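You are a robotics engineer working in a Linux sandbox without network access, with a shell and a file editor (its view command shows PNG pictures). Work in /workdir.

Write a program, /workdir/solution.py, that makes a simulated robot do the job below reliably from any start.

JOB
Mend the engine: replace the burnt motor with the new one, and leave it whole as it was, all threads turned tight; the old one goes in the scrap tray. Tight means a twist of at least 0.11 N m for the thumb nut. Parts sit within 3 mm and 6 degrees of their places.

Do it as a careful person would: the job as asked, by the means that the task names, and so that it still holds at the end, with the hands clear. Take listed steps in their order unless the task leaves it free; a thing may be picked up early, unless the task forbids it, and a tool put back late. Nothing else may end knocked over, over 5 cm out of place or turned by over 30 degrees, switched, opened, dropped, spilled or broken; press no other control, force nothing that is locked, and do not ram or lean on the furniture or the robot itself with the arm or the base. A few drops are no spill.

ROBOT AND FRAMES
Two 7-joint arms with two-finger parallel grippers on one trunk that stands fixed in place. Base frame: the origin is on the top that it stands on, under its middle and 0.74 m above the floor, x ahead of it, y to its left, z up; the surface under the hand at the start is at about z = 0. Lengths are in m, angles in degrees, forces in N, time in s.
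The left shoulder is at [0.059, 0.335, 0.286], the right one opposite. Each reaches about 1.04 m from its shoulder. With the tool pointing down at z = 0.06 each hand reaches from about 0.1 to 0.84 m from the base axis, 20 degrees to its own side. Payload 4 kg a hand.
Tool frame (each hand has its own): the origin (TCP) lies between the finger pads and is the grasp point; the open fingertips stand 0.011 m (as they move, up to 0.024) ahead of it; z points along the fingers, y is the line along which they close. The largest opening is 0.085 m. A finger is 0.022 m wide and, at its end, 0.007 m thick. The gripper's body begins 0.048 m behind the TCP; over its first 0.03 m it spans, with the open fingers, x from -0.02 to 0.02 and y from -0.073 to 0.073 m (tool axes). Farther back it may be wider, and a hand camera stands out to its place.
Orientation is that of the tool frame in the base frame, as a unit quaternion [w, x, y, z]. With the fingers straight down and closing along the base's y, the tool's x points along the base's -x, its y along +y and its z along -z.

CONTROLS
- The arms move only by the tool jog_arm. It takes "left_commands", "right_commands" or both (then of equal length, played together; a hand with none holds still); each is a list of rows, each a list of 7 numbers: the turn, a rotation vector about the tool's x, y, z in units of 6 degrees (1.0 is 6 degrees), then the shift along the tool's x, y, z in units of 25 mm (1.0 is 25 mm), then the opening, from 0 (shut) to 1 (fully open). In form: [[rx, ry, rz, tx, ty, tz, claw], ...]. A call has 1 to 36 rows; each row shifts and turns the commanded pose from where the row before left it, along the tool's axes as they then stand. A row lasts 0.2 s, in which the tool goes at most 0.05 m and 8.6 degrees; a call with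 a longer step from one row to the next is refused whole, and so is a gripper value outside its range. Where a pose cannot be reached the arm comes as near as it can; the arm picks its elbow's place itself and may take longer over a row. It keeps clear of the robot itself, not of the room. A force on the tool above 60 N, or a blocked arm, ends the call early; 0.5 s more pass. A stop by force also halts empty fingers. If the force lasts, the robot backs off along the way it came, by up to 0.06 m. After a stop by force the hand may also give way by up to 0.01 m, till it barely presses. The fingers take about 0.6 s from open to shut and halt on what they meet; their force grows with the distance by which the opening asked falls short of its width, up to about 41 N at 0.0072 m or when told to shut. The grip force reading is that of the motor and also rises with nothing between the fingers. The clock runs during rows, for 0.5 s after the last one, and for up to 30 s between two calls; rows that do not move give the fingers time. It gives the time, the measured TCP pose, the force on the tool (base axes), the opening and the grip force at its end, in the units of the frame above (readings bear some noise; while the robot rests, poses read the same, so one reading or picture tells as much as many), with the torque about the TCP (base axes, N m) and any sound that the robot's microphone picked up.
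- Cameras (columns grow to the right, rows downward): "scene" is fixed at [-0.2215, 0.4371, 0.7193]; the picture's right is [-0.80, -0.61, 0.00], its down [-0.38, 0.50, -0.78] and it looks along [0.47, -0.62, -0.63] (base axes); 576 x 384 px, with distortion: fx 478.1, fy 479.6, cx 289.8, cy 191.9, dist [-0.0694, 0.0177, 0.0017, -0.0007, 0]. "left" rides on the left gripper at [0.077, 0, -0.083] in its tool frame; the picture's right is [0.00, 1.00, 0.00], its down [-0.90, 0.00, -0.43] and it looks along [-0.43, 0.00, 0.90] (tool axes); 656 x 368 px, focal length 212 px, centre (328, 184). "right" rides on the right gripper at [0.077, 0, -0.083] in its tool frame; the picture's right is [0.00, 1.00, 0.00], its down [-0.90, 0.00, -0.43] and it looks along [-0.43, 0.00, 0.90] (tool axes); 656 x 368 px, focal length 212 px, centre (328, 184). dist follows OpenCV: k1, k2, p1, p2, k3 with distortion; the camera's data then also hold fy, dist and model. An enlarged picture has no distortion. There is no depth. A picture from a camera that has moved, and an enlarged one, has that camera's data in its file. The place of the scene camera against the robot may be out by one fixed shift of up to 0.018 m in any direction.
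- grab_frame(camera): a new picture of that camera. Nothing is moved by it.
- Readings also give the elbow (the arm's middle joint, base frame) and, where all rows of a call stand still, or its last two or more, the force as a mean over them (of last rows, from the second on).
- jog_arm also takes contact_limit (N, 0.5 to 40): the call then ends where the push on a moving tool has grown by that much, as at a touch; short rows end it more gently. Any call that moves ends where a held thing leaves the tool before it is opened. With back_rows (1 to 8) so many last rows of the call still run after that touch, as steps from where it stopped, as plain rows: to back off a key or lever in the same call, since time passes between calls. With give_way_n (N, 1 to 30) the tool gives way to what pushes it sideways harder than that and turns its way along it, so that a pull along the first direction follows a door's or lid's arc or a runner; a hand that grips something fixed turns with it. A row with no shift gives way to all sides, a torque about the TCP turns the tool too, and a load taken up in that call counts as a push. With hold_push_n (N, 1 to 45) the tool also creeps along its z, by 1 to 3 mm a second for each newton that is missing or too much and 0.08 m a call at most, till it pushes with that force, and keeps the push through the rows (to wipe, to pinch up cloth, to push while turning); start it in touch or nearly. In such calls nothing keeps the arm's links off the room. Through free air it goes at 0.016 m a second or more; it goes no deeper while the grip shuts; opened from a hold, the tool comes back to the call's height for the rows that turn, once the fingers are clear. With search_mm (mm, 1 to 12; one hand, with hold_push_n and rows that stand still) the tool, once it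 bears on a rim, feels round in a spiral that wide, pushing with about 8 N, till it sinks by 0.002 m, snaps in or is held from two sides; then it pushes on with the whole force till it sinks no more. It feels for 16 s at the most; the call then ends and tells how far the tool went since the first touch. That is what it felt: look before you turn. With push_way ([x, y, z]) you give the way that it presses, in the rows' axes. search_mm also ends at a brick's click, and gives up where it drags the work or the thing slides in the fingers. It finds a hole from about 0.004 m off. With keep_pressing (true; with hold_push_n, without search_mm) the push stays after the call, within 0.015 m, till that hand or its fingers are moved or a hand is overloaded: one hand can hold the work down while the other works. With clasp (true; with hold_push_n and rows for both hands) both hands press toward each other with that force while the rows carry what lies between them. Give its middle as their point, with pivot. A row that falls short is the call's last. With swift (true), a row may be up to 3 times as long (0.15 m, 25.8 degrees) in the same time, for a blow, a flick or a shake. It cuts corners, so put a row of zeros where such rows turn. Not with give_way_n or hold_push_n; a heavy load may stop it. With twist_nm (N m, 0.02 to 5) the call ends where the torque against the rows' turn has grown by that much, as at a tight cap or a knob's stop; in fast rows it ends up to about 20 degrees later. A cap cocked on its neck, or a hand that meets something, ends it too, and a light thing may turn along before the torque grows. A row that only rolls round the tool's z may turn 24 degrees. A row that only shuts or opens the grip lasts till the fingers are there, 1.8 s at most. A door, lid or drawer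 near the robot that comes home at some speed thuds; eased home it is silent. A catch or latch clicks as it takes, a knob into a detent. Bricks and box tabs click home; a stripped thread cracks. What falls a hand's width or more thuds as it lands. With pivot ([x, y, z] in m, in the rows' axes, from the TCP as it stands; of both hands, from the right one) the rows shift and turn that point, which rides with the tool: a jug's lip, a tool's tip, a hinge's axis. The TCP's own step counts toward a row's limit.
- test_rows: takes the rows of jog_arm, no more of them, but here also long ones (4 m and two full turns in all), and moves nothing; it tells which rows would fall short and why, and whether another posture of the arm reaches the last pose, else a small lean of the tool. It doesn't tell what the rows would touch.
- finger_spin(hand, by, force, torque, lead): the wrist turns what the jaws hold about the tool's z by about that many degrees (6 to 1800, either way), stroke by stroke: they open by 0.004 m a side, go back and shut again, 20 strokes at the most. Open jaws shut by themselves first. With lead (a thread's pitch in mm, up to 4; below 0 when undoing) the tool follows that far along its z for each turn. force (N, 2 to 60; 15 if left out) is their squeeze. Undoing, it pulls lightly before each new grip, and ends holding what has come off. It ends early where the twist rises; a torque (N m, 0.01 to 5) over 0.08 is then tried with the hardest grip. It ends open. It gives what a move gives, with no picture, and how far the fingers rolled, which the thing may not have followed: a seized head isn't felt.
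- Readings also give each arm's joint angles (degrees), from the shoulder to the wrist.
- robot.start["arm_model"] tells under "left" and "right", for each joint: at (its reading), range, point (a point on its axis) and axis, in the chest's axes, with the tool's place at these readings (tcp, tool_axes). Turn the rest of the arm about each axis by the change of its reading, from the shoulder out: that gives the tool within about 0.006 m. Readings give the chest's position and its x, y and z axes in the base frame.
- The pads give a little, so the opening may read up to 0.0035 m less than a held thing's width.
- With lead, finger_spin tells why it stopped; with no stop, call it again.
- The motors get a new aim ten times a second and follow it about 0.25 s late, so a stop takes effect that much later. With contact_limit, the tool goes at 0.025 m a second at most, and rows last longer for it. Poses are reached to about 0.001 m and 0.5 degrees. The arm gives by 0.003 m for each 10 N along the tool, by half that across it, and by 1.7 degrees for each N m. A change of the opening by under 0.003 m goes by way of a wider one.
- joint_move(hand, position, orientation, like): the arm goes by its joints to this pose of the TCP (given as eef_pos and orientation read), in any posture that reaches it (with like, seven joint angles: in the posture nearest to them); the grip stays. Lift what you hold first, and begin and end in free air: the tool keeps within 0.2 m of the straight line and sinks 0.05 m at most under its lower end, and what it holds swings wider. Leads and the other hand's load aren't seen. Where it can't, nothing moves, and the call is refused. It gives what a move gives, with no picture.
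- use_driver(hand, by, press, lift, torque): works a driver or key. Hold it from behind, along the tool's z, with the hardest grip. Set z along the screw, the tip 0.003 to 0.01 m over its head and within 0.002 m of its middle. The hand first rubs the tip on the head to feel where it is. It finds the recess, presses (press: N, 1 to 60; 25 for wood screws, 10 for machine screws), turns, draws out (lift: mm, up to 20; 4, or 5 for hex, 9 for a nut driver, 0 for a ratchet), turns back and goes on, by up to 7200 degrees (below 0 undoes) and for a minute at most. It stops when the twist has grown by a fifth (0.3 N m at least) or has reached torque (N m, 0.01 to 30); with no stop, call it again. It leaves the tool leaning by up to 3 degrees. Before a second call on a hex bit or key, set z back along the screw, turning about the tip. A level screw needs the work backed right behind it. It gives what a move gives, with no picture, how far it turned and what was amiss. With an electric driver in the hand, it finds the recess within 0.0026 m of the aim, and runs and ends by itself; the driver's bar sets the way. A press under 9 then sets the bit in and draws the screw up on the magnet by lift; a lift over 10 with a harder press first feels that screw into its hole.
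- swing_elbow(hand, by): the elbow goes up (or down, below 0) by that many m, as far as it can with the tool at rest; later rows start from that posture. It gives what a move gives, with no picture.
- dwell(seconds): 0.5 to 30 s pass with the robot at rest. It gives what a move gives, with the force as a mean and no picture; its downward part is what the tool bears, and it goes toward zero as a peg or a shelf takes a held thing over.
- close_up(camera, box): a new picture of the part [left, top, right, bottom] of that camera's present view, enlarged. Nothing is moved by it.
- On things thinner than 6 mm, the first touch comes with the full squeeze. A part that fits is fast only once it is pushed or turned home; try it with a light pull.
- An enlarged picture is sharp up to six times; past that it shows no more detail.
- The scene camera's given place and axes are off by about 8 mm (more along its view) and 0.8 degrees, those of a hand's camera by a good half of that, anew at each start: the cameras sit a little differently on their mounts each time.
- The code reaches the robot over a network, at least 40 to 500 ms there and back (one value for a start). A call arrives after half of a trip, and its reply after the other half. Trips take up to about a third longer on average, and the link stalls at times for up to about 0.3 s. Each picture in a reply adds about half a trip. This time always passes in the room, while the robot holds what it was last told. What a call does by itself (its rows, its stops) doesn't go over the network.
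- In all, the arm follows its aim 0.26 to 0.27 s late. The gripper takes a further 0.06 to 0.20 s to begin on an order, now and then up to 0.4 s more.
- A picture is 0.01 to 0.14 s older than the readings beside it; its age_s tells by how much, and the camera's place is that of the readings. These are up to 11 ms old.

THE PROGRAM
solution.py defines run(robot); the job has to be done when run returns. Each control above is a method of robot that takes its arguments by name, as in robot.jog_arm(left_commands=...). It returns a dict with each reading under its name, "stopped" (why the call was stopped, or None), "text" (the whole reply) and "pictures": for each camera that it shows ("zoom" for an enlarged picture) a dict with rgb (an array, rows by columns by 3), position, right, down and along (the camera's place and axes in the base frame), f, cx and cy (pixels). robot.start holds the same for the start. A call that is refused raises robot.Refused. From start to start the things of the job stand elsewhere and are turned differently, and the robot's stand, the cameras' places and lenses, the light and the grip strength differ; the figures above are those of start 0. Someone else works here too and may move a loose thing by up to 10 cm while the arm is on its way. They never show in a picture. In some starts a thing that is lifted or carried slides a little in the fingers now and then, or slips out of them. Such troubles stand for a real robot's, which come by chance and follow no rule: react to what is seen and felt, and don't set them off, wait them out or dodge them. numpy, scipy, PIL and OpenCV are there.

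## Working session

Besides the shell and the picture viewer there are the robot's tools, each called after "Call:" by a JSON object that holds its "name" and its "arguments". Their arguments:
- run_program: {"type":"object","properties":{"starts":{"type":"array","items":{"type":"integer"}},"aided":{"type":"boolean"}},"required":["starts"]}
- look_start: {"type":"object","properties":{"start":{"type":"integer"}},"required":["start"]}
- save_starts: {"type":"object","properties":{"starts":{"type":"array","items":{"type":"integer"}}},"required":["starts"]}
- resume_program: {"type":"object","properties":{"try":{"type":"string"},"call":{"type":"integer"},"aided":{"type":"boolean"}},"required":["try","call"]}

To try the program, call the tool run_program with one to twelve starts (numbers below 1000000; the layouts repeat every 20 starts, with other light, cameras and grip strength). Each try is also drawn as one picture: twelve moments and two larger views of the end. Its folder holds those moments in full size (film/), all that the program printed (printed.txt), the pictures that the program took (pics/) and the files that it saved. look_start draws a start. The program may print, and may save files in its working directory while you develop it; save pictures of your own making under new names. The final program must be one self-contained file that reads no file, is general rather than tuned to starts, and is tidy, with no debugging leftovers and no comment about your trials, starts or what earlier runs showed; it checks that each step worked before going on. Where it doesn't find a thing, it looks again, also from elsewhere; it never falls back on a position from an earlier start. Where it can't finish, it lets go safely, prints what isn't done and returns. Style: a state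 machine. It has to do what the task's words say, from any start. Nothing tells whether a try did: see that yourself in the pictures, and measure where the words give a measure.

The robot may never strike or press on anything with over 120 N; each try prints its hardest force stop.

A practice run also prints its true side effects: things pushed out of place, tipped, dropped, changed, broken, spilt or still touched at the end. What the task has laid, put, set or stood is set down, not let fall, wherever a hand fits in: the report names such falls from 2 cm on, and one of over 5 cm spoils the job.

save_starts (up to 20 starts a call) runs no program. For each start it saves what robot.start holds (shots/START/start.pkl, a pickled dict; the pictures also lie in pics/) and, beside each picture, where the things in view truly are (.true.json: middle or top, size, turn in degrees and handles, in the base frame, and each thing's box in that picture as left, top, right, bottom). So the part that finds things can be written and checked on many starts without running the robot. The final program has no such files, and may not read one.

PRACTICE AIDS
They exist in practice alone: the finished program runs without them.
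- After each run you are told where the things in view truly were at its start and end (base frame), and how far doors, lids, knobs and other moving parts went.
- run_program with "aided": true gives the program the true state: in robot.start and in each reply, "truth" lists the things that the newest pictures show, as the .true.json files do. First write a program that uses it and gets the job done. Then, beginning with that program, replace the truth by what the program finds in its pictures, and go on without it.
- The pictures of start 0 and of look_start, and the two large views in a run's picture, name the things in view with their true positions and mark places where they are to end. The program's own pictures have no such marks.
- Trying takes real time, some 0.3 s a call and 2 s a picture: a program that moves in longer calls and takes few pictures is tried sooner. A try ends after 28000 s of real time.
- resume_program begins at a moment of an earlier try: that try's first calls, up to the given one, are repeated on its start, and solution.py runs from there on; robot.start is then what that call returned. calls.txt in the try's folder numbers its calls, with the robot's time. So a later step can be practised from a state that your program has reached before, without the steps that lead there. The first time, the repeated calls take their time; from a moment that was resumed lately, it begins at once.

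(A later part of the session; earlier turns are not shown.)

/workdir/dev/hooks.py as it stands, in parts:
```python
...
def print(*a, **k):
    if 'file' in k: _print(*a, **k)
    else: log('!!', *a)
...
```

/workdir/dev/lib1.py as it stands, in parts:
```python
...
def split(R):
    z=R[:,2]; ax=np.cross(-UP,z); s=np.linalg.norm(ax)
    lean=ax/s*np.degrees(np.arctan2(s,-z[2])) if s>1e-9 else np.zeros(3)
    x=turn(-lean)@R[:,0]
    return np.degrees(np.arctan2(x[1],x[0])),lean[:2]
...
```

View /workdir/runs/036_start1018/film.png

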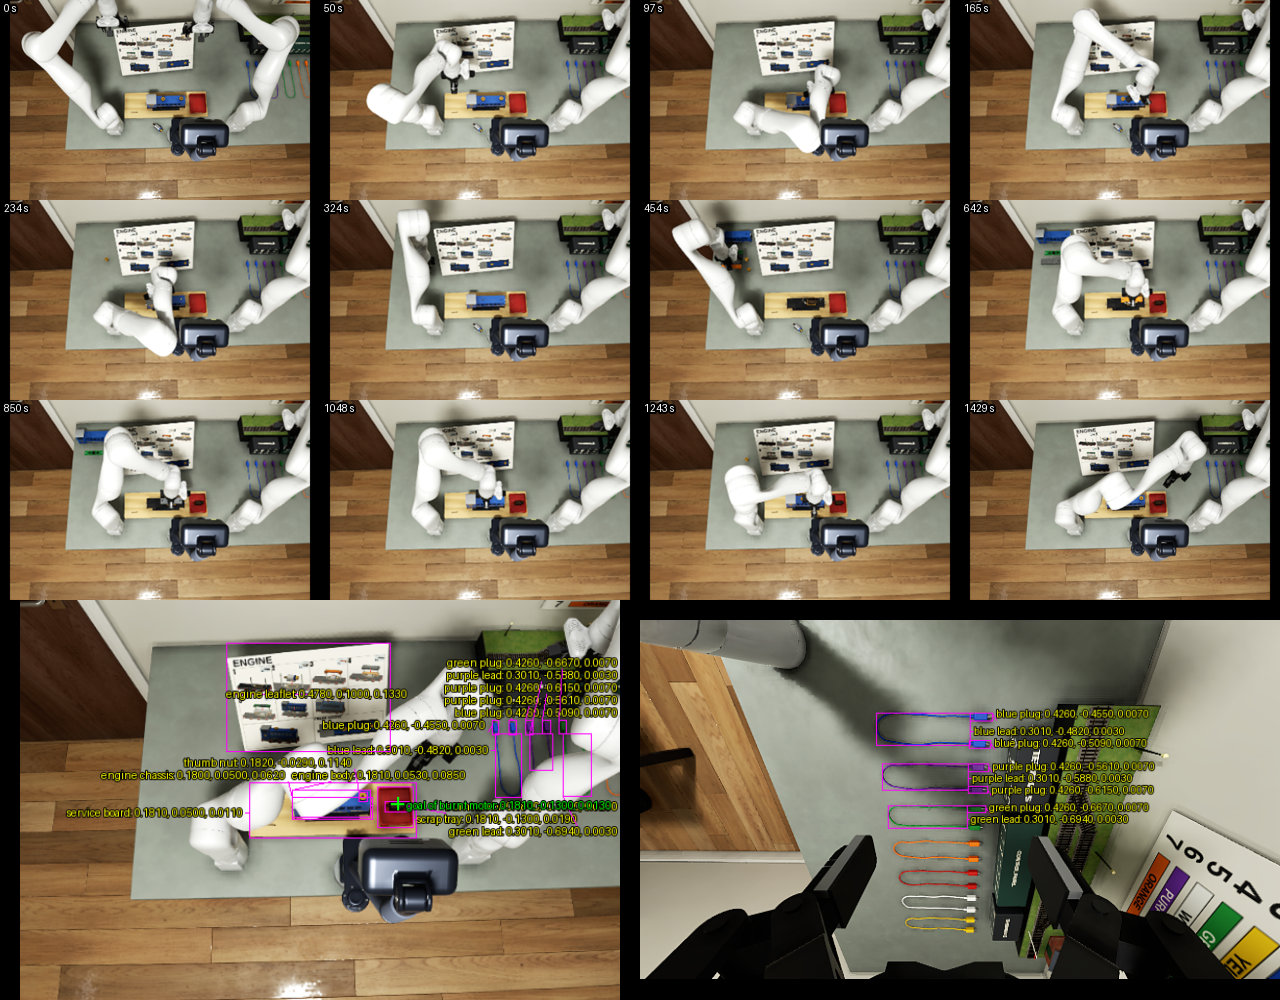

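```bash
cd /workdir && md5sum solution.py && wc -l solution.py && ls runs | grep '^036' && ls runs/036_start1018/pics | tail -12 && for d in runs/036_*; do echo "== $d"; tail -n 14 $d/printed.txt; done
```

```text
46c6c14d00830f03e0efe19a979408ff  solution.py
1966 solution.py
036_start1001
036_start1003
036_start1006
036_start1007
036_start1010
036_start1011
036_start1012
036_start1014
036_start1016
036_start1017
036_start1018
036_start1019
792_zoom.json
792_zoom.png
798_zoom.json
798_zoom.png
802_zoom.json
802_zoom.png
806_zoom.json
806_zoom.png
810_zoom.json
810_zoom.png
815_zoom.json
815_zoom.png
== runs/036_start1001
LAY_ASIDE, front nut: it has slipped out of the fingers
The engine is mended, both nuts are tight and the burnt motor is in the scrap tray.
== runs/036_start1003
SURVEY: the hand did not get there (out of reach)
The engine is mended, both nuts are tight and the burnt motor is in the scrap tray.
== runs/036_start1006
PICK, new motor: the fingers did not close on it
FIT, ballast block: the hand did not get there (stopped in row 16 (left hand): the held thing left the tool; the commanded pose is now the measured one)
The engine is mended, both nuts are tight and the burnt motor is in the scrap tray.
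== runs/036_start1007
MEASURE, body: the chassis is not where it was
PICK, front nut: the fingers did not close on it
The engine is mended, both nuts are tight and the burnt motor is in the scrap tray.
== runs/036_start1010
LAY_ASIDE, rear nut: the hand did not get there (stopped in row 31 (left hand): the held thing left the tool; the commanded pose is now the measured one)
PICK, rear nut: it has slipped out of the fingers
LAY_ASIDE, rear nut: the hand did not get there (stopped in row 13 (left hand): the held thing left the tool; the commanded pose is now the measured one)
The engine is mended, both nuts are tight and the burnt motor is in the scrap tray.
== runs/036_start1011
The engine is mended, both nuts are tight and the burnt motor is in the scrap tray.
== runs/036_start1012
The engine is mended, both nuts are tight and the burnt motor is in the scrap tray.
== runs/036_start1014
The engine is mended, both nuts are tight and the burnt motor is in the scrap tray.
== runs/036_start1016
The engine is mended, both nuts are tight and the burnt motor is in the scrap tray.
== runs/036_start1017
The engine is mended, both nuts are tight and the burnt motor is in the scrap tray.
== runs/036_start1018
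PICK, new motor: the fingers did not close on it
FIT, ballast block: the hand did not get there (stopped in row 7 (left hand): the held thing left the tool; the commanded pose is now the measured one)
FIT, circuit board: the hand did not get there (stopped in row 20 (left hand): the held thing left the tool; the commanded pose is now the measured one)
The engine is mended, both nuts are tight and the burnt motor is in the scrap tray.
== runs/036_start1019
LAY_ASIDE, new motor: the hand did not get there (stopped in row 18 (left hand): the held thing left the tool; the commanded pose is now the measured one)
FIT, new motor: the hand did not get there (stopped in row 21 (left hand): the held thing left the tool; the commanded pose is now the measured one)
PICK, ballast block: it is not where it was
The engine is mended, both nuts are tight and the burnt motor is in the scrap tray.
```

View /workdir/runs/036_start1018/pics/806_zoom.png

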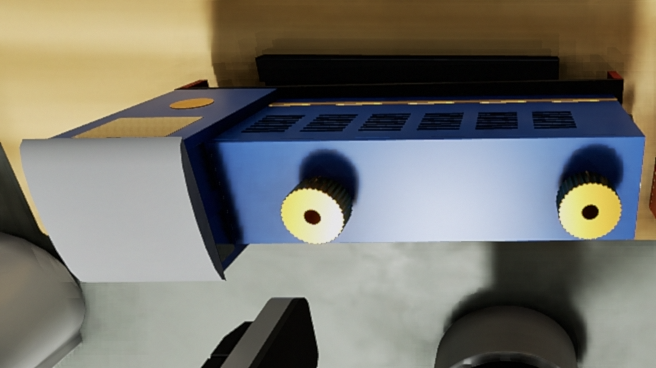

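View /workdir/runs/036_start1007/film.png

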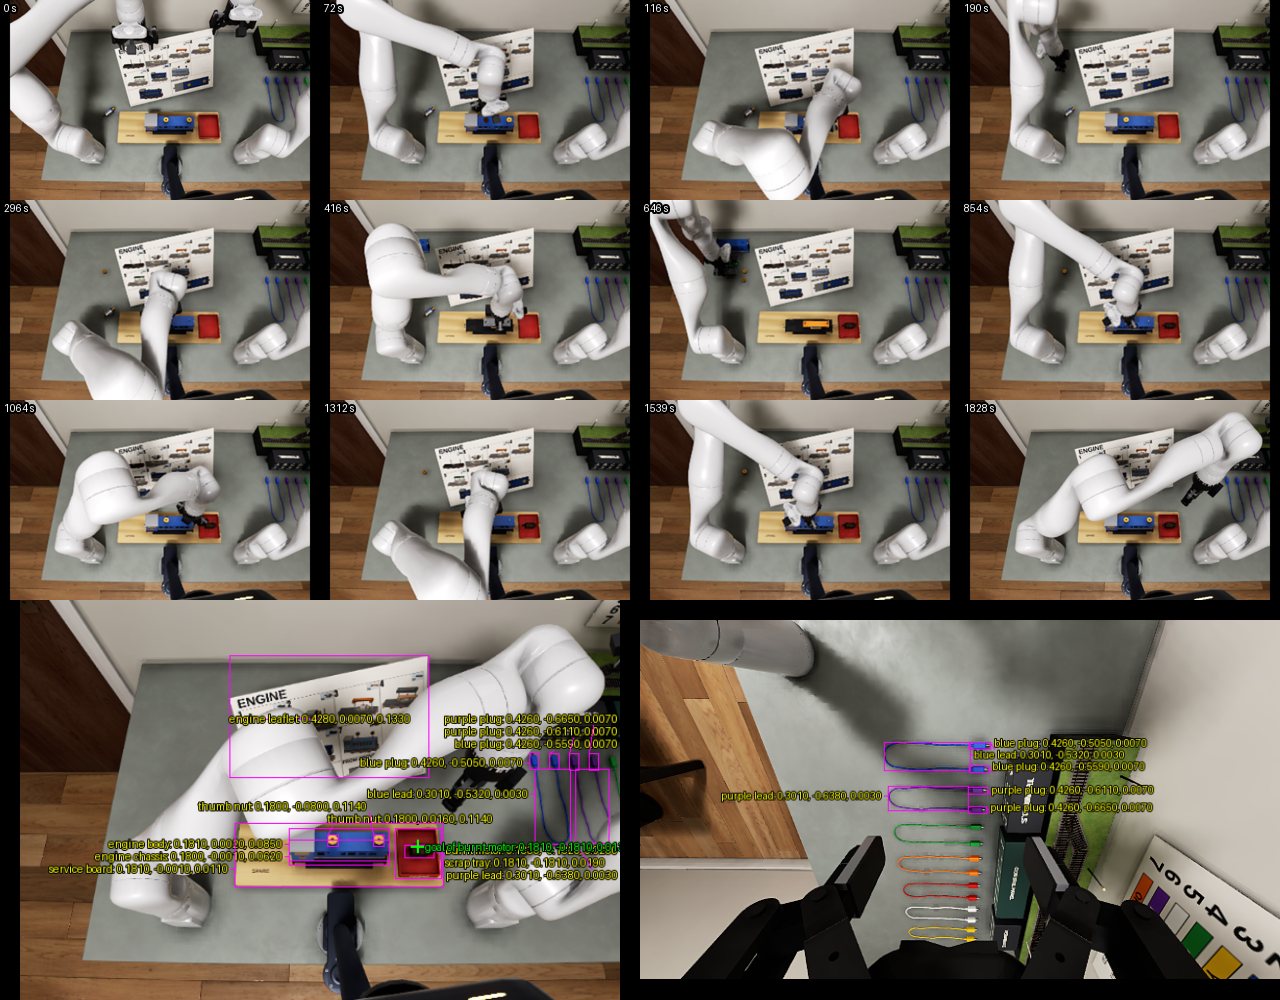

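```bash
cd /workdir && for d in runs/036_*; do echo "== $d  $(tail -n 1 $d/calls.txt | cut -c1-80)"; grep -n "finger_spin" $d/calls.txt | cut -c1-220; done; echo; grep -n "finger_spin" -B3 -A14 solution.py | sed -n 1,140p
```

```text
== runs/036_start1001  580 1258.5 s jog_arm
493:493 1069.2 s finger_spin
552:552 1231.4 s finger_spin
== runs/036_start1003  539 982.1 s jog_arm
448:448 802.3 s finger_spin
509:509 963.5 s finger_spin
== runs/036_start1006  586 1048.3 s jog_arm
497:497 880.5 s finger_spin
557:557 1029.2 s finger_spin
== runs/036_start1007  920 1827.9 s jog_arm
466:466 901.1 s finger_spin
535:535 1064.2 s finger_spin
777:777 1568.0 s finger_spin
887:887 1801.7 s finger_spin
== runs/036_start1010  628 1370.7 s jog_arm
542:542 1178.7 s finger_spin
600:600 1341.8 s finger_spin
== runs/036_start1011  534 1006.5 s jog_arm
444:444 837.6 s finger_spin
505:505 985.7 s finger_spin
== runs/036_start1012  546 984.1 s jog_arm
441:441 785.8 s finger_spin
515:515 963.0 s finger_spin
== runs/036_start1014  527 1036.2 s jog_arm
437:437 861.6 s finger_spin
499:499 1017.2 s finger_spin
== runs/036_start1016  564 989.5 s jog_arm
466:466 819.9 s finger_spin
533:533 969.2 s finger_spin
== runs/036_start1017  584 1081.6 s jog_arm
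494:494 915.9 s finger_spin
556:556 1064.4 s finger_spin
== runs/036_start1018  760 1428.7 s jog_arm
654:654 1234.8 s finger_spin
728:728 1405.0 s finger_spin
== runs/036_start1019  717 1294.2 s jog_arm
622:622 1105.3 s finger_spin
688:688 1274.1 s finger_spin

818-
819-    def tighten(self, torque):
820-        """Turns what lies between the fingers till it takes the torque; tells whether it did."""
821:        reply = self.read(self.call('finger_spin', hand=self.side, by=120, force=20, torque=torque,
822-                                    lead=1000 * PITCH))
823-        self.width = min(self.opening, WIDEST)
824-        return 'rose to the torque' in reply['text']
825-
826-
827-# ------------------------------------------------------------------- bench
828-
829-CLEAR = 0.012          # gap kept from everything while travelling
830-CRUISE = 0.045         # height at which a load is carried where nothing is in the way
831-POISED = 0.035         # height from which a load is set down
832-SPREAD = 0.016         # how much wider than a part the fingers open
833-NARROW = 0.007         # the same where there is little room
834-FLAT = (4, 4, 0.3, 0.3, 0.3, 4)
835-FREE = (4, 4, 4, 8, 8, 8)
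```

```bash
cd /workdir && grep -n "^class \|^    def \|^def " solution.py | sed -n '/Job\|Mend\|Machine/,$p' | head -80; grep -n "the chassis is not where it was" solution.py
```

```text
1524:class Job(Worker):
1527:    def __init__(self, robot):
1537:    def run(self):
1542:    def step(self, state):
1552:    def survey(self):
1585:    def overview_pose(self):
1591:    def sight_engine(picture):
1600:    def sight_leaflet(self, picture, engine):
1609:    def unfinished(self):
1613:    def plan(self):
1638:    def find(self):
1642:    def measure(self):
1654:    def come_over(self, part, tool, opening):
1661:    def pick(self):
1665:    def take(self, spread, margin):
1699:    def make_room(self):
1729:    def check_grip(self):
1733:    def bring(self, pose):
1739:    def let_go(self):
1745:    def set_down(self, places):
1769:    def lay_aside(self):
1772:    def scrap(self):
1784:    def fit(self):
1810:    def lower(self, height, play):
1823:    def over_nut(self, nut, wind):
1829:    def take_nut(self, nut, wind):
1847:    def unscrew(self):
1866:    def ease_back(self, nut):
1872:    def screw_down(self):
1892:    def tighten(self):
1902:    def check(self):
1917:    def recover(self):
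1939:    def give_up(self):
1960:    def put_straight_down(self):
1965:def run(robot):
1648:            raise Trouble('the chassis is not where it was')
```

```bash
cd /workdir && sed -n '1440,1966p' solution.py
```

```text
                    return flat
        return pose

    def search(self, thing):
        """Searches round the place where a thing was last, and then all over the bench."""
        last = thing.middle(thing.last)
        lookouts = carry(self.bench.board.pose,
                         [(-0.15, 0, 0), (0, 0.1, 0), (0.1, 0, 0), (-0.35, 0.15, 0), (-0.43, 0.35, 0)])
        checked, best = [], (0.0, None)
        self.bench.glimpses = [(thing.shape, thing.last)]
        for centre in [last * (1, 1, 0), *sorted(lookouts, key=lambda place: np.linalg.norm(place - last))]:
            eyes = [eye for place, eye in self.searches if np.linalg.norm(place - centre) < 0.05]
            tool = self.viewpoint(centre, (0.24, 0.3, 0.36), eyes)
            if tool is None:
                continue
            self.travel(tool, WIDEST)
            picture = self.look(disc(centre, 0.15, 0.03))
            self.searches.append((centre, picture.eye))
            sightings = self.sightings(thing, picture, centre, 0.2)[:4]
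            self.bench.glimpses += [(thing.shape, pose) for pose in sightings]
            for pose in sightings:
                if best[0] < CERTAIN and all(np.linalg.norm(thing.middle(pose) - place) > 0.015 for place in checked):
                    checked.append(thing.middle(pose))
                    with suppress(NoView):
                        best = max(best, self.inspect(thing, pose), key=lambda pair: pair[0])
            if best[0] > (SURE + CERTAIN) / 2:
                break
        if best[0] < SURE:
            raise Trouble(f'the {thing.name} is not to be seen')
        thing.pose, self.bench.glimpses = best[1], []
        self.searches.clear()

    def seatings(self, part, pads, play):
        """Matches of the held part as it was taken, and slid by up to play or turned between the pads."""
        pictures = [self.look_at(part, play)]
        slides = np.array([shift(x, 0, z) for x in np.arange(-play, play + 0.001, 0.002)
                           for z in np.arange(-0.004, 0.015, 0.002)])
        guesses = [pads @ slides @ twist([0, 0, 0, 0, pitch, 0]) @ inverse(pads) @ part.pose
                   for pitch in (0, -5, 5, -10, 10, -17, 17, -25, 25, -35, 35)]
        same = self.fits(part, [part.pose[None]], pictures, (0.7, 0.1, 0.1, 0.1, 0.2, 0.1), blur=0.001, pivot=pads)
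        moved = self.fits(part, [part.pose[None], *guesses], pictures, (3, 0.4, 3, 0.5, 5, 0.7), keep=1, pivot=pads)
        return same + [(mark - 0.03 - min(np.dot(slid(pads, part.pose, pose), (5, 0.008)), 0.15), pose)
                       for mark, pose in moved if mark >= SURE]

    def check_hold(self):
        """Measures how the held part sits in the fingers; tells whether it has stayed put."""
        part, hold, hand = self.bench.held, self.bench.hold, self.hand
        part.pose, pads = hand.pose @ inverse(hold.tool), hand.pose @ shift(z=0.014)
        found = self.seatings(part, pads, 0.012)
        if part in (self.bench.motor, *self.bench.layers) and all(mark < CERTAIN for mark, _ in found):
            found += self.seatings(part, pads, part.shape.radius + 0.01)
        mark, pose = max(found, key=lambda pair: pair[0])
        distance, angle = slid(pads, part.pose, pose)
        ready = hold.ready and mark >= LIKELY and distance < 0.015 and angle < 10
        part.pose, self.bench.hold = pose, Hold(inverse(pose) @ hand.pose, hold.width, ready)
        return distance < 0.002 and angle < 2 and ready == hold.ready


# ----------------------------------------------------------- state machine

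TIGHT = 0.18           # N m, with a margin over what the job asks for
STROKE = 340           # how far the wrist turns a nut before it takes a new grip
MOST_VISITS = 20       # to one state, for one part


class State(Enum):
    SURVEY = auto()
    PLAN = auto()
    FIND = auto()
    MEASURE = auto()
    UNSCREW = auto()
    PICK = auto()
    MAKE_ROOM = auto()
    LAY_ASIDE = auto()
    SCRAP = auto()
    FIT = auto()
    SCREW_DOWN = auto()
    TIGHTEN = auto()
    CHECK = auto()
    RECOVER = auto()
    GIVE_UP = auto()
    DONE = auto()


class Job(Worker):
    """Each state has a method of its name, which gives the next state."""

    def __init__(self, robot):
        super().__init__(robot)
        self.idle_hand = Hand(robot, 'right')
        self.part = None
        self.surveyed = False
        self.berth = None      # the engine's pose before the work
        self.engine_measured = True
        self.put_off = set()   # parts that lie astray, but cannot be got at yet
        self.visits = Counter()

    def run(self):
        state = State.SURVEY
        while state is not State.DONE:
            state = self.step(state)

    def step(self, state):
        self.visits[state, self.part] += 1
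        if self.visits[state, self.part] > MOST_VISITS and state not in (State.PLAN, State.GIVE_UP):
            state = State.GIVE_UP
        try:
            return getattr(self, state.name.lower())()
        except Trouble as trouble:
            print(f'{state.name}{", " + self.part.name if self.part else ""}: {trouble}')
            return State.RECOVER

    def survey(self):
        """Clears the right hand away, finds the things and learns how the camera sits and sees."""
        bench, hand = self.bench, self.hand
        for arm, goal in ((self.idle_hand, pointing((0.38, -0.5, 0.38), 90)), (hand, self.overview_pose())):
            arm.reach(raised(arm.pose, max(0.38 - arm.pose[2, 3], 0)), goal)
        self.mount, self.gain, table = np.eye(4), 1.0, disc((0.3, 0, 0), 0.3, 0.1)
        self.gain = np.clip(WHITE / (np.percentile(self.look(table).rgb, 99, (0, 1)) + 1), 1, 6)
        overview = self.look(table)
        engine = self.sight_engine(overview)
        views = []
        for place, yaw in (((0, 0.05, 0.18), -90), ((-0.05, 0.05, 0.28), 0), ((0, -0.04, 0.18), 90),
                           ((-0.05, -0.02, 0.17), 0), ((-0.02, 0, 0.27), -90)):
            hand.reach(engine @ pointing(place, yaw))
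            picture = self.look(carry(engine, NUT_TOPS), 0.035)
            views.append((picture, sight_nuts(picture, engine)))
        self.mount, bench.chassis.pose = calibrate([view for view in views if view[1] is not None], engine)
        for part in (bench.burnt, *bench.stack[1:]):
            part.pose = bench.home(part)
        overview.pose = overview.given @ self.mount
        self.sight_leaflet(overview, bench.chassis.pose)
        self.berth = bench.board.pose = bench.chassis.pose
        if not self.confirm(bench.board, [overview], radius=0.06):
            raise Trouble('the service board is not to be seen')
        bench.wall.pose = bench.board.pose
        bench.motor.last = bench.board.pose @ shift(-0.18)
        bench.tray.pose = bench.board.pose @ shift(0.149, 0, 0.009)
        if not self.confirm(bench.tray, [overview]):
            bench.tray.lose()
        self.travel(bench.board.pose @ pointing((-0.46, 0.27, 0.26), 0))
        bench.spare_room = self.look(disc(carry(bench.board.pose, (-0.45, 0.3, 0)), 0.21, 0.03))
        self.surveyed = True
        return State.PLAN

    def overview_pose(self):
        """A high pose to look over the bench from; another one at each visit."""
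        x, y = ((0.25, 0.03), (0.23, -0.08), (0.27, 0.12))[(self.visits[State.SURVEY, None] - 1) % 3]
        return pointing((x, y, 0.36), 180)

    @staticmethod
    def sight_engine(picture):
        places = disc((0.2, 0, 0.106), 0.25, 0.005)
        blue = picture.sample(picture.likeness('blue'), picture.project(places)) > 0.5
        guesses = lattice(places[blue] * (1, 1, 0), range(0, 360, 4))
        found = best_of(ENGINE, [guesses], [picture], (5, 5, 5, 1, 1, 4), 0.003, 4)
        if not found or found[0][0] < SURE:
            raise Trouble('the engine is not to be seen')
        return shift(*found[0][1][:2, 3], 0, heading(found[0][1]))

    def sight_leaflet(self, picture, engine):
        guesses = lattice(disc((0.45, 0, 0), 0.17, 0.008), range(-126, -53, 2))
        corners = (inverse(engine) @ guesses @ np.array([[-0.21, -0.096, 0, 1], [0.21, -0.096, 0, 1]]).T)[:, 1]
        found = best_of(LEAFLET, [guesses[corners.mean(1) > 0.1]], [picture], (10, 10, 1, 0.3, 0.3, 3), 0.006, 12)
        if not found or found[0][0] < LIKELY:
            raise Trouble('the leaflet is not to be seen')
        self.bench.leaflet.pose = found[0][1]
        self.confirm(self.bench.leaflet, [picture])

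    def unfinished(self):
        """The parts that have yet to go to their final places, in their order."""
        return [part for part in (self.bench.burnt, *self.bench.stack) if not self.bench.in_place(part)]

    def plan(self):
        bench = self.bench
        if not self.surveyed:
            return State.SURVEY
        lost = [thing for thing in bench.things if thing.pose is None]
        if lost:
            self.part = bench.held or lost[-1]
            return State.LAY_ASIDE if bench.held else State.FIND
        due = next(iter(self.unfinished()), None)
        covers = [part for part in bench.stack if due and bench.on_engine(part) and part.level > due.level
                  and (due is not bench.burnt or bench.on_engine(due))]
        stray = next((part for part in bench.stack if bench.astray(part) and part not in self.put_off), None)
        self.part = bench.held or stray or max(covers[::-1], key=lambda part: part.level, default=due)
        if bench.held:
            if bench.held is bench.burnt:
                return State.SCRAP
            return State.FIT if bench.held is due and bench.hold.ready and not covers else State.LAY_ASIDE
        if self.part is None:
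            return State.CHECK
        if self.part in bench.nuts and self.part.turns > 0:
            return State.UNSCREW if covers else State.SCREW_DOWN
        if self.part is due and due is not bench.burnt and not self.engine_measured:
            return State.MEASURE
        return State.PICK

    def find(self):
        self.search(self.part)
        return State.PLAN

    def measure(self):
        """Measures the chassis, and the part that has just been put on it."""
        bench, part = self.bench, self.part
        span = carry(bench.chassis.pose, list(product((-0.062, 0.062), (-0.025, 0.025), (0.043, 0.122))))
        pictures = self.two_views(span, 0.005)
        if not self.confirm(bench.chassis, pictures, (2, 2, 0.2, 0.1, 0.1, 2), 0.009):
            raise Trouble('the chassis is not where it was')
        self.engine_measured = True
        if bench.on_engine(part) and not self.confirm(part, pictures, (3, 3, 3, 2, 1.2, 4), 0.009):
            part.lose()
        return State.PLAN

    def come_over(self, part, tool, opening):
        """Brings the hand in front of a part and looks whether it is still there."""
        self.travel(self.bench.hover(tool), opening)
        if not self.confirm(part, [self.look_at(part)]):
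            part.lose()
            raise Trouble('it is not where it was')

    def pick(self):
        self.straighten_arm()
        return self.take(SPREAD, 0.0012) or self.take(NARROW, 0.0005) or State.MAKE_ROOM

    def take(self, spread, margin):
        """Picks the part up with the fingers spread so far; gives None if there is no room for that."""
        bench, hand, part = self.bench, self.hand, self.part
        before = part.pose
        hold = self.first_in_reach(bench.free_holds(part, before, spread=spread, margin=margin),
                                   lambda hold: before @ hold.tool)
        if hold is None:
            return None
        self.come_over(part, before @ hold.tool, hold.width + spread)
        if apart(before, part.pose)[0] > 0.005:
            return State.PLAN
        tool = part.pose @ hold.tool
        self.engine_measured &= margin > 0 and not bench.on_engine(part)
        if not hand.go(tool, step=0.005, contact_limit=6):
            hand.settle(tool, 0.001)
        elif margin > 0 or apart(hand.pose, tool)[0] > 0.004:
            self.shunned.append(tool)
            part.lose()
            raise Trouble('the fingers met something on the way in')
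        hand.grip(0)
        if abs(hand.opening + 0.001 - hold.width) > 0.0035:
            hand.grip(hold.width + spread)
            self.shunned.append(tool)
            part.lose()
            raise Trouble('the fingers did not close on it')
        x, _, z = (inverse(tool) @ hand.pose)[:3, 3]
        self.put_off.discard(part)
        bench.held, bench.hold, part.fallen = part, hold._replace(tool=hold.tool @ shift(x, 0, z)), False
        self.back_off()
        self.check_grip()
        if part in bench.layers:
            self.check_hold()
        return State.PLAN

    def make_room(self):
        """Takes away what lies beside a part, leaves the part till it is due, or shoves it into the open."""
        bench, hand, part = self.bench, self.hand, self.part
        neighbour = bench.neighbour_in_the_way(part)
        if neighbour:
            self.part = neighbour
            return State.PICK
        if bench.astray(part) and part not in self.put_off:
            self.put_off.add(part)
            return State.PLAN
        shove = None
        if self.visits[State.MAKE_ROOM, part] % 3 and not bench.on_engine(part):
            shove = self.first_in_reach(bench.shoves(part), lambda shove: shove[0])
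        if shove is None:
            if any(self.take(NARROW, -squeeze) for squeeze in (0.001, 0.002, 0.004)):
                return State.PLAN
            part.fallen = False
            part.lose()
            raise Trouble('there is no way to take hold of it')
        tool, step = shove
        self.come_over(part, tool, 0)
        self.shunned.append(tool)
        self.engine_measured = False
        if not hand.go(tool, step=0.005, contact_limit=5):
            hand.go(shift(*step) @ tool, step=0.004, contact_limit=8)
            part.pose = shift(*(hand.pose - tool)[:2, 3]) @ part.pose
        self.withdraw()
        part.lose()
        return State.PLAN

    def check_grip(self):
        if self.slipped():
            raise Trouble('it has slipped out of the fingers')

    def bring(self, pose):
        """Carries the held part to a pose; tells whether it still sits as it did."""
        self.travel(pose @ self.bench.hold.tool)
        self.check_grip()
        return self.check_hold()

    def let_go(self):
        bench, hand = self.bench, self.hand
        bench.held.pose = hand.pose @ inverse(bench.hold.tool)
        hand.grip(hand.opening + SPREAD)
        bench.held = None

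    def set_down(self, places):
        """Sets the held part down at the first of the places that the arm can reach."""
        bench, hand, part = self.bench, self.hand, self.part
        pose = self.first_in_reach(places, lambda pose: pose @ bench.hold.tool)
        if pose is None:
            raise Trouble('there is no place to set it down')
        leeway = 0.008 * (1 + count_near(pose @ bench.hold.tool, self.shunned, 0.03))
        self.shunned.append(pose @ bench.hold.tool)
        if not self.bring(raised(pose, POISED)):
            return State.PLAN
        tool = pose @ bench.hold.tool
        touched = hand.go(raised(tool, 0.006), step=0.005, contact_limit=5) or \
            hand.go(raised(tool, -0.004 - leeway), step=0.002, contact_limit=4)
        self.check_grip()
        if not touched or hand.pose[2, 3] > tool[2, 3] + leeway:
            raise Trouble('it did not come down on what was to bear it')
        self.shunned.pop()
        self.let_go()
        part.pose = bench.laid(part, part.pose)
        self.withdraw()
        if not self.confirm(part, [self.look_at(part)]):
            part.lose()
        return State.PLAN

    def lay_aside(self):
        return self.set_down(self.bench.free_places())

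    def scrap(self):
        bench = self.bench
        places = bench.tray_places()
        if not places:
            return State.LAY_ASIDE
        self.travel(raised(places[0], 0.08) @ bench.hold.tool)
        self.check_grip()
        if not self.confirm(bench.tray, [self.look_at(bench.tray)]):
            bench.tray.lose()
            raise Trouble('the scrap tray is not where it was')
        return self.set_down(bench.tray_places())

    def fit(self):
        """Lowers the held part over the studs, or into the motor's seat."""
        bench, hand, part = self.bench, self.hand, self.part
        seat, play = bench.home(part), 0.001
        if part in bench.nuts:
            wound_up = hand.bearing(seat @ bench.hold.tool) + STROKE / 2
            seat = raised(seat, Nut.TURNS * PITCH) @ shift(yaw=wound_up - heading(seat @ bench.hold.tool))
            play = 0.0017
        above = raised(seat, STUD_TIP + 0.014 - seat[2, 3])
        if not self.bring(above):
            return State.PLAN
        self.engine_measured = False
        tool = seat @ bench.hold.tool
        start = raised(tool, 0.008) if part is bench.motor else raised(above, -0.009) @ bench.hold.tool
        if not hand.go(start, step=0.005, contact_limit=5):
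            hand.settle(start)
        if not self.lower(tool[2, 3], play):
            bench.hold = bench.hold._replace(ready=self.visits[State.FIT, part] % 2 == 1)
            raise Trouble('it does not go down to its seat')
        if part in bench.nuts:
            bench.held, part.pose, part.turns = None, seat, 0.0
            part.turns += hand.roll(STROKE, 15, PITCH, twist_nm=0.08, hold_push_n=3) / 360 + 0.01
            return State.SCREW_DOWN
        self.let_go()
        return State.MEASURE

    def lower(self, height, play):
        """Lowers the load to a height, feeling for the way where it catches."""
        hand = self.hand
        for _ in range(4):
            hand.go(raised(hand.pose, height - 0.004 - hand.pose[2, 3]), step=0.003, contact_limit=5)
            caught = hand.pose[2, 3]
            if caught > height + play:
                hand.feel_in()
            self.check_grip()
            if hand.pose[2, 3] < height + (2 * play if caught - hand.pose[2, 3] < 0.0005 else play):
                return True
        return False

    def over_nut(self, nut, wind):
        """The tool pose for turning a nut on its stud, with the wrist wound by an angle."""
        lift = max(Nut.TURNS - nut.turns, 0) * PITCH
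        place = (*nut.pose[:2, 3], nut.home[2, 3] + lift + 0.002 + fingertip(0.022))
        return pointing(place, self.hand.bearing(pointing(place, 0)) + wind)

    def take_nut(self, nut, wind):
        """Takes a new grip on a nut that is on its stud."""
        hand = self.hand
        if apart(hand.pose, self.over_nut(nut, wind))[0] > 0.008:
            self.come_over(nut, self.over_nut(nut, wind), 0.022 + SPREAD)
            if hand.go(self.over_nut(nut, wind), step=0.005, contact_limit=6):
                raise Trouble('the fingers met something on the way in')
        else:
            hand.grip(0.031)
            hand.roll(hand.yaw - hand.bearing(hand.pose) - wind, 22)
        hand.settle(self.over_nut(nut, wind), 0.001)
        hand.grip(0.015)
        if not 0.0185 < hand.opening < 0.025:
            hand.grip(0.038)
            nut.lose()
            nut.turns = 0.0
            raise Trouble('the fingers did not close on it')

    def unscrew(self):
        bench, hand, nut = self.bench, self.hand, self.part
        self.engine_measured = nut.tight = False
        for _ in range(12):
            self.take_nut(nut, -STROKE / 2)
            turns = nut.turns - hand.roll(-STROKE, 20, PITCH) / 360
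            nut.turns = max(turns, 0.01)
            if turns < -0.2:
                hand.grip(0)
                gripped = hand.pose
                if not hand.go(raised(gripped, 0.008), step=0.0012, contact_limit=3.5):
                    foot = nut.home[2, 3] + Nut.TURNS * PITCH
                    nut.pose, nut.turns = shift(*gripped[:2, 3], foot, heading(gripped)), 0.0
                    bench.held, bench.hold = nut, Hold(inverse(nut.pose) @ gripped, 0.022, False)
                    self.back_off()
                    self.check_grip()
                    return State.PLAN
        raise Trouble('it does not come off')

    def ease_back(self, nut):
        """Aims the next grip a little toward where the nut first stood, as the engine can creep in its cradle."""
        way = (self.berth @ nut.home - nut.pose)[:2, 3]
        if nut.turns > 1.5 and np.linalg.norm(way) < 0.006:
            nut.pose = shift(*np.clip(way, -0.0007, 0.0007)) @ nut.pose

    def screw_down(self):
        hand, nut = self.hand, self.part
        stops = 0
        while nut.turns < Nut.TURNS + 3:
            self.ease_back(nut)
            self.take_nut(nut, STROKE / 2)
            press = {'hold_push_n': 3} if nut.turns < 1.5 else {}
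            angle = hand.roll(STROKE, 15, PITCH, twist_nm=0.08, **press)
            nut.turns += angle / 360
            if angle < STROKE - 10:
                stops += 1
                if nut.turns > Nut.TURNS - 0.4:
                    return State.TIGHTEN
                if stops > 3:
                    print(f'The {nut.name} binds before it is down.')
                    return State.UNSCREW
        print(f'The {nut.name} does not come down.')
        nut.turns = 0.01
        return State.UNSCREW

    def tighten(self):
        nut = self.part
        nut.turns = Nut.TURNS
        self.take_nut(nut, 60)
        if not any(self.hand.tighten(TIGHT) for _ in range(3)):
            raise Trouble('it does not get tight')
        self.hand.grip(0.038)
        nut.pose, nut.tight = self.bench.home(nut), True
        return State.MEASURE

    def check(self):
        """Looks over the finished engine and the tray, and takes the hand away."""
        bench = self.bench
        for things in ((bench.body, *bench.nuts), (bench.tray, bench.burnt)):
            pictures = self.two_views(np.vstack([carry(thing.pose, thing.shape.points) for thing in things]), 0.005)
            for thing in things:
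                if not self.confirm(thing, pictures):
                    thing.lose()
                    raise Trouble(f'the {thing.name} is not where it was')
        if self.unfinished():
            return State.PLAN
        self.travel(raised(self.hand.pose, max(0.3 - self.hand.pose[2, 3], 0)))
        print('The engine is mended, both nuts are tight and the burnt motor is in the scrap tray.')
        return State.DONE

    def recover(self):
        """Finds out whether the part is still held, lets go of it if it is caught, and gets the hand clear."""
        bench, hand = self.bench, self.hand
        hand.grip(hand.width)
        if bench.held and self.slipped():
            bench.held.pose = hand.pose @ inverse(bench.hold.tool)
            bench.held.lose()
            bench.held.fallen, bench.held, self.engine_measured = True, None, False
        elif not bench.held and hand.width < hand.opening - 0.002:
            hand.grip(hand.opening + SPREAD)
        if not bench.held and self.surveyed:
            self.withdraw()
        try:
            self.back_off()
        except Stuck:
            part = bench.held
            self.let_go()
            part.lose()
            raise
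        self.straighten_arm()
        return State.PLAN

    def give_up(self):
        """Sets down what is held, takes the hand away and tells what is left to do."""
        bench, hand = self.bench, self.hand
        for action in (self.lay_aside, self.lay_aside, self.put_straight_down):
            try:
                if bench.held:
                    action()
            except Trouble as trouble:
                print(trouble)
        try:
            hand.grip(hand.opening + SPREAD)
            hand.go(raised(hand.pose, max(0.25 - hand.pose[2, 3], 0)), step=0.005, contact_limit=7)
        except Trouble as trouble:
            print(trouble)
        if not self.surveyed:
            print('Not done: nothing has been changed.')
            return State.DONE
        for part in self.unfinished():
            print(f'Not done: the {part.name} is not known to be {"scrapped" if part is bench.burnt else "fitted"}.')
        return State.DONE

    def put_straight_down(self):
        self.hand.go(raised(self.hand.pose, -self.hand.pose[2, 3]), step=0.004, contact_limit=5)
        self.let_go()


def run(robot):
    Job(robot).run()
```

```bash
cd /workdir && sed -n '525,600p' runs/036_start1007/calls.txt | cut -c1-120; ls runs/036_start1007/pics | grep png | awk -F_ '$1>=535 && $1<=660' | tr '\n' ' '
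```

```text
525 1034.8 s jog_arm
526 1036.7 s jog_arm
527 1042.5 s jog_arm
528 1043.4 s jog_arm
529 1044.8 s jog_arm
530 1048.0 s jog_arm
531 1049.1 s jog_arm
532 1050.3 s jog_arm
533 1051.3 s jog_arm
534 1052.4 s jog_arm
535 1064.2 s finger_spin
536 1065.3 s jog_arm
537 1067.3 s jog_arm
538 1067.5 s test_rows
539 1067.8 s test_rows
540 1069.4 s jog_arm
541 1069.6 s close_up
542 1070.0 s test_rows
543 1070.2 s test_rows
544 1071.6 s jog_arm
545 1071.8 s close_up
546 1072.8 s test_rows
547 1073.1 s test_rows
548 1075.2 s jog_arm
549 1075.5 s close_up
550 1075.8 s test_rows
551 1076.1 s test_rows
552 1077.5 s jog_arm
553 1077.7 s close_up
554 1079.0 s test_rows
555 1079.3 s test_rows
556 1081.2 s jog_arm
557 1081.4 s close_up
558 1081.9 s test_rows
559 1082.1 s test_rows
560 1083.5 s jog_arm
561 1083.7 s close_up
562 1084.8 s test_rows
563 1089.7 s jog_arm
564 1090.7 s jog_arm
565 1090.9 s close_up
566 1093.7 s jog_arm
567 1094.7 s jog_arm
568 1096.6 s jog_arm
569 1102.4 s jog_arm
570 1103.6 s jog_arm
571 1109.1 s jog_arm
572 1110.0 s jog_arm
573 1111.0 s jog_arm
574 1112.2 s jog_arm
575 1117.6 s jog_arm
576 1118.8 s jog_arm
577 1124.3 s jog_arm
578 1125.4 s jog_arm
579 1130.8 s jog_arm
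580 1132.5 s jog_arm
581 1138.2 s jog_arm
582 1139.1 s jog_arm
583 1140.4 s jog_arm
584 1145.9 s jog_arm
585 1147.0 s jog_arm
586 1152.6 s jog_arm
587 1153.5 s jog_arm
588 1154.5 s jog_arm
589 1155.4 s jog_arm
590 1156.7 s jog_arm
591 1162.3 s jog_arm
592 1163.7 s jog_arm
593 1169.3 s jog_arm
594 1170.2 s jog_arm
595 1171.5 s jog_arm
596 1176.9 s jog_arm
597 1178.6 s jog_arm
598 1184.0 s jog_arm
599 1185.4 s jog_arm
600 1190.8 s jog_arm
539_zoom.png 594_zoom.png 598_zoom.png 602_zoom.png 606_zoom.png 610_zoom.png 614_zoom.png 618_zoom.png 
```

```bash
cd /workdir && ls runs/036_start1007/pics | grep png | sort -n | tail -8 | tr '\n' ' ' && python3 - <<'E'
from PIL import Image
import glob, os
d='runs/036_start1007/pics/'
allp=sorted(glob.glob(d+'*_zoom.png'), key=lambda p:int(os.path.basename(p).split('_')[0]))
names=[d+'602_zoom.png',d+'606_zoom.png',allp[-4],allp[-3]]
print(names)
ims=[Image.open(n).convert('RGB') for n in names]
w=max(i.width for i in ims);h=max(i.height for i in ims)
o=Image.new('RGB',(2*w,2*h))
for k,i in enumerate(ims): o.paste(i,((k%2)*w,(k//2)*h))
o.save('/tmp/check1007.png')
E
```

```text
894_zoom.png 904_zoom.png 956_zoom.png 961_zoom.png 965_zoom.png 970_zoom.png 975_zoom.png 980_zoom.png ['runs/036_start1007/pics/602_zoom.png', 'runs/036_start1007/pics/606_zoom.png', 'runs/036_start1007/pics/965_zoom.png', 'runs/036_start1007/pics/970_zoom.png']
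```

View /tmp/check1007.png

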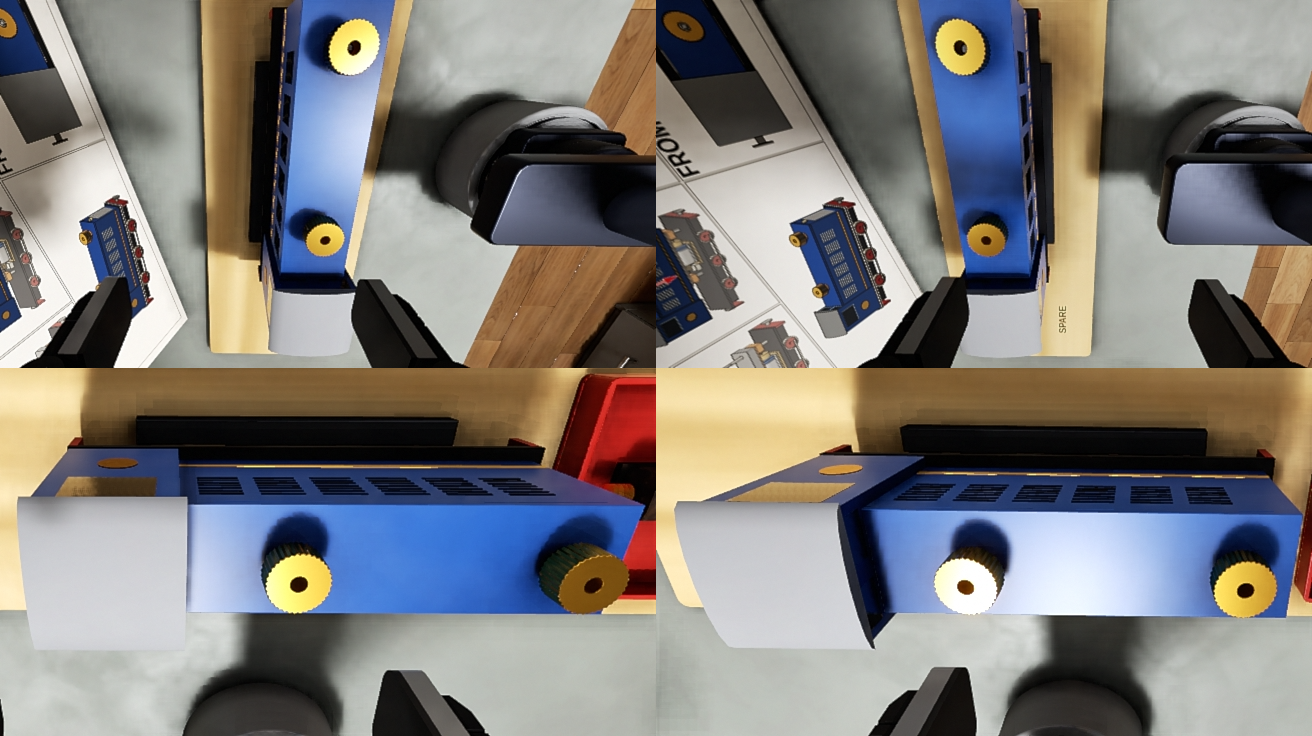

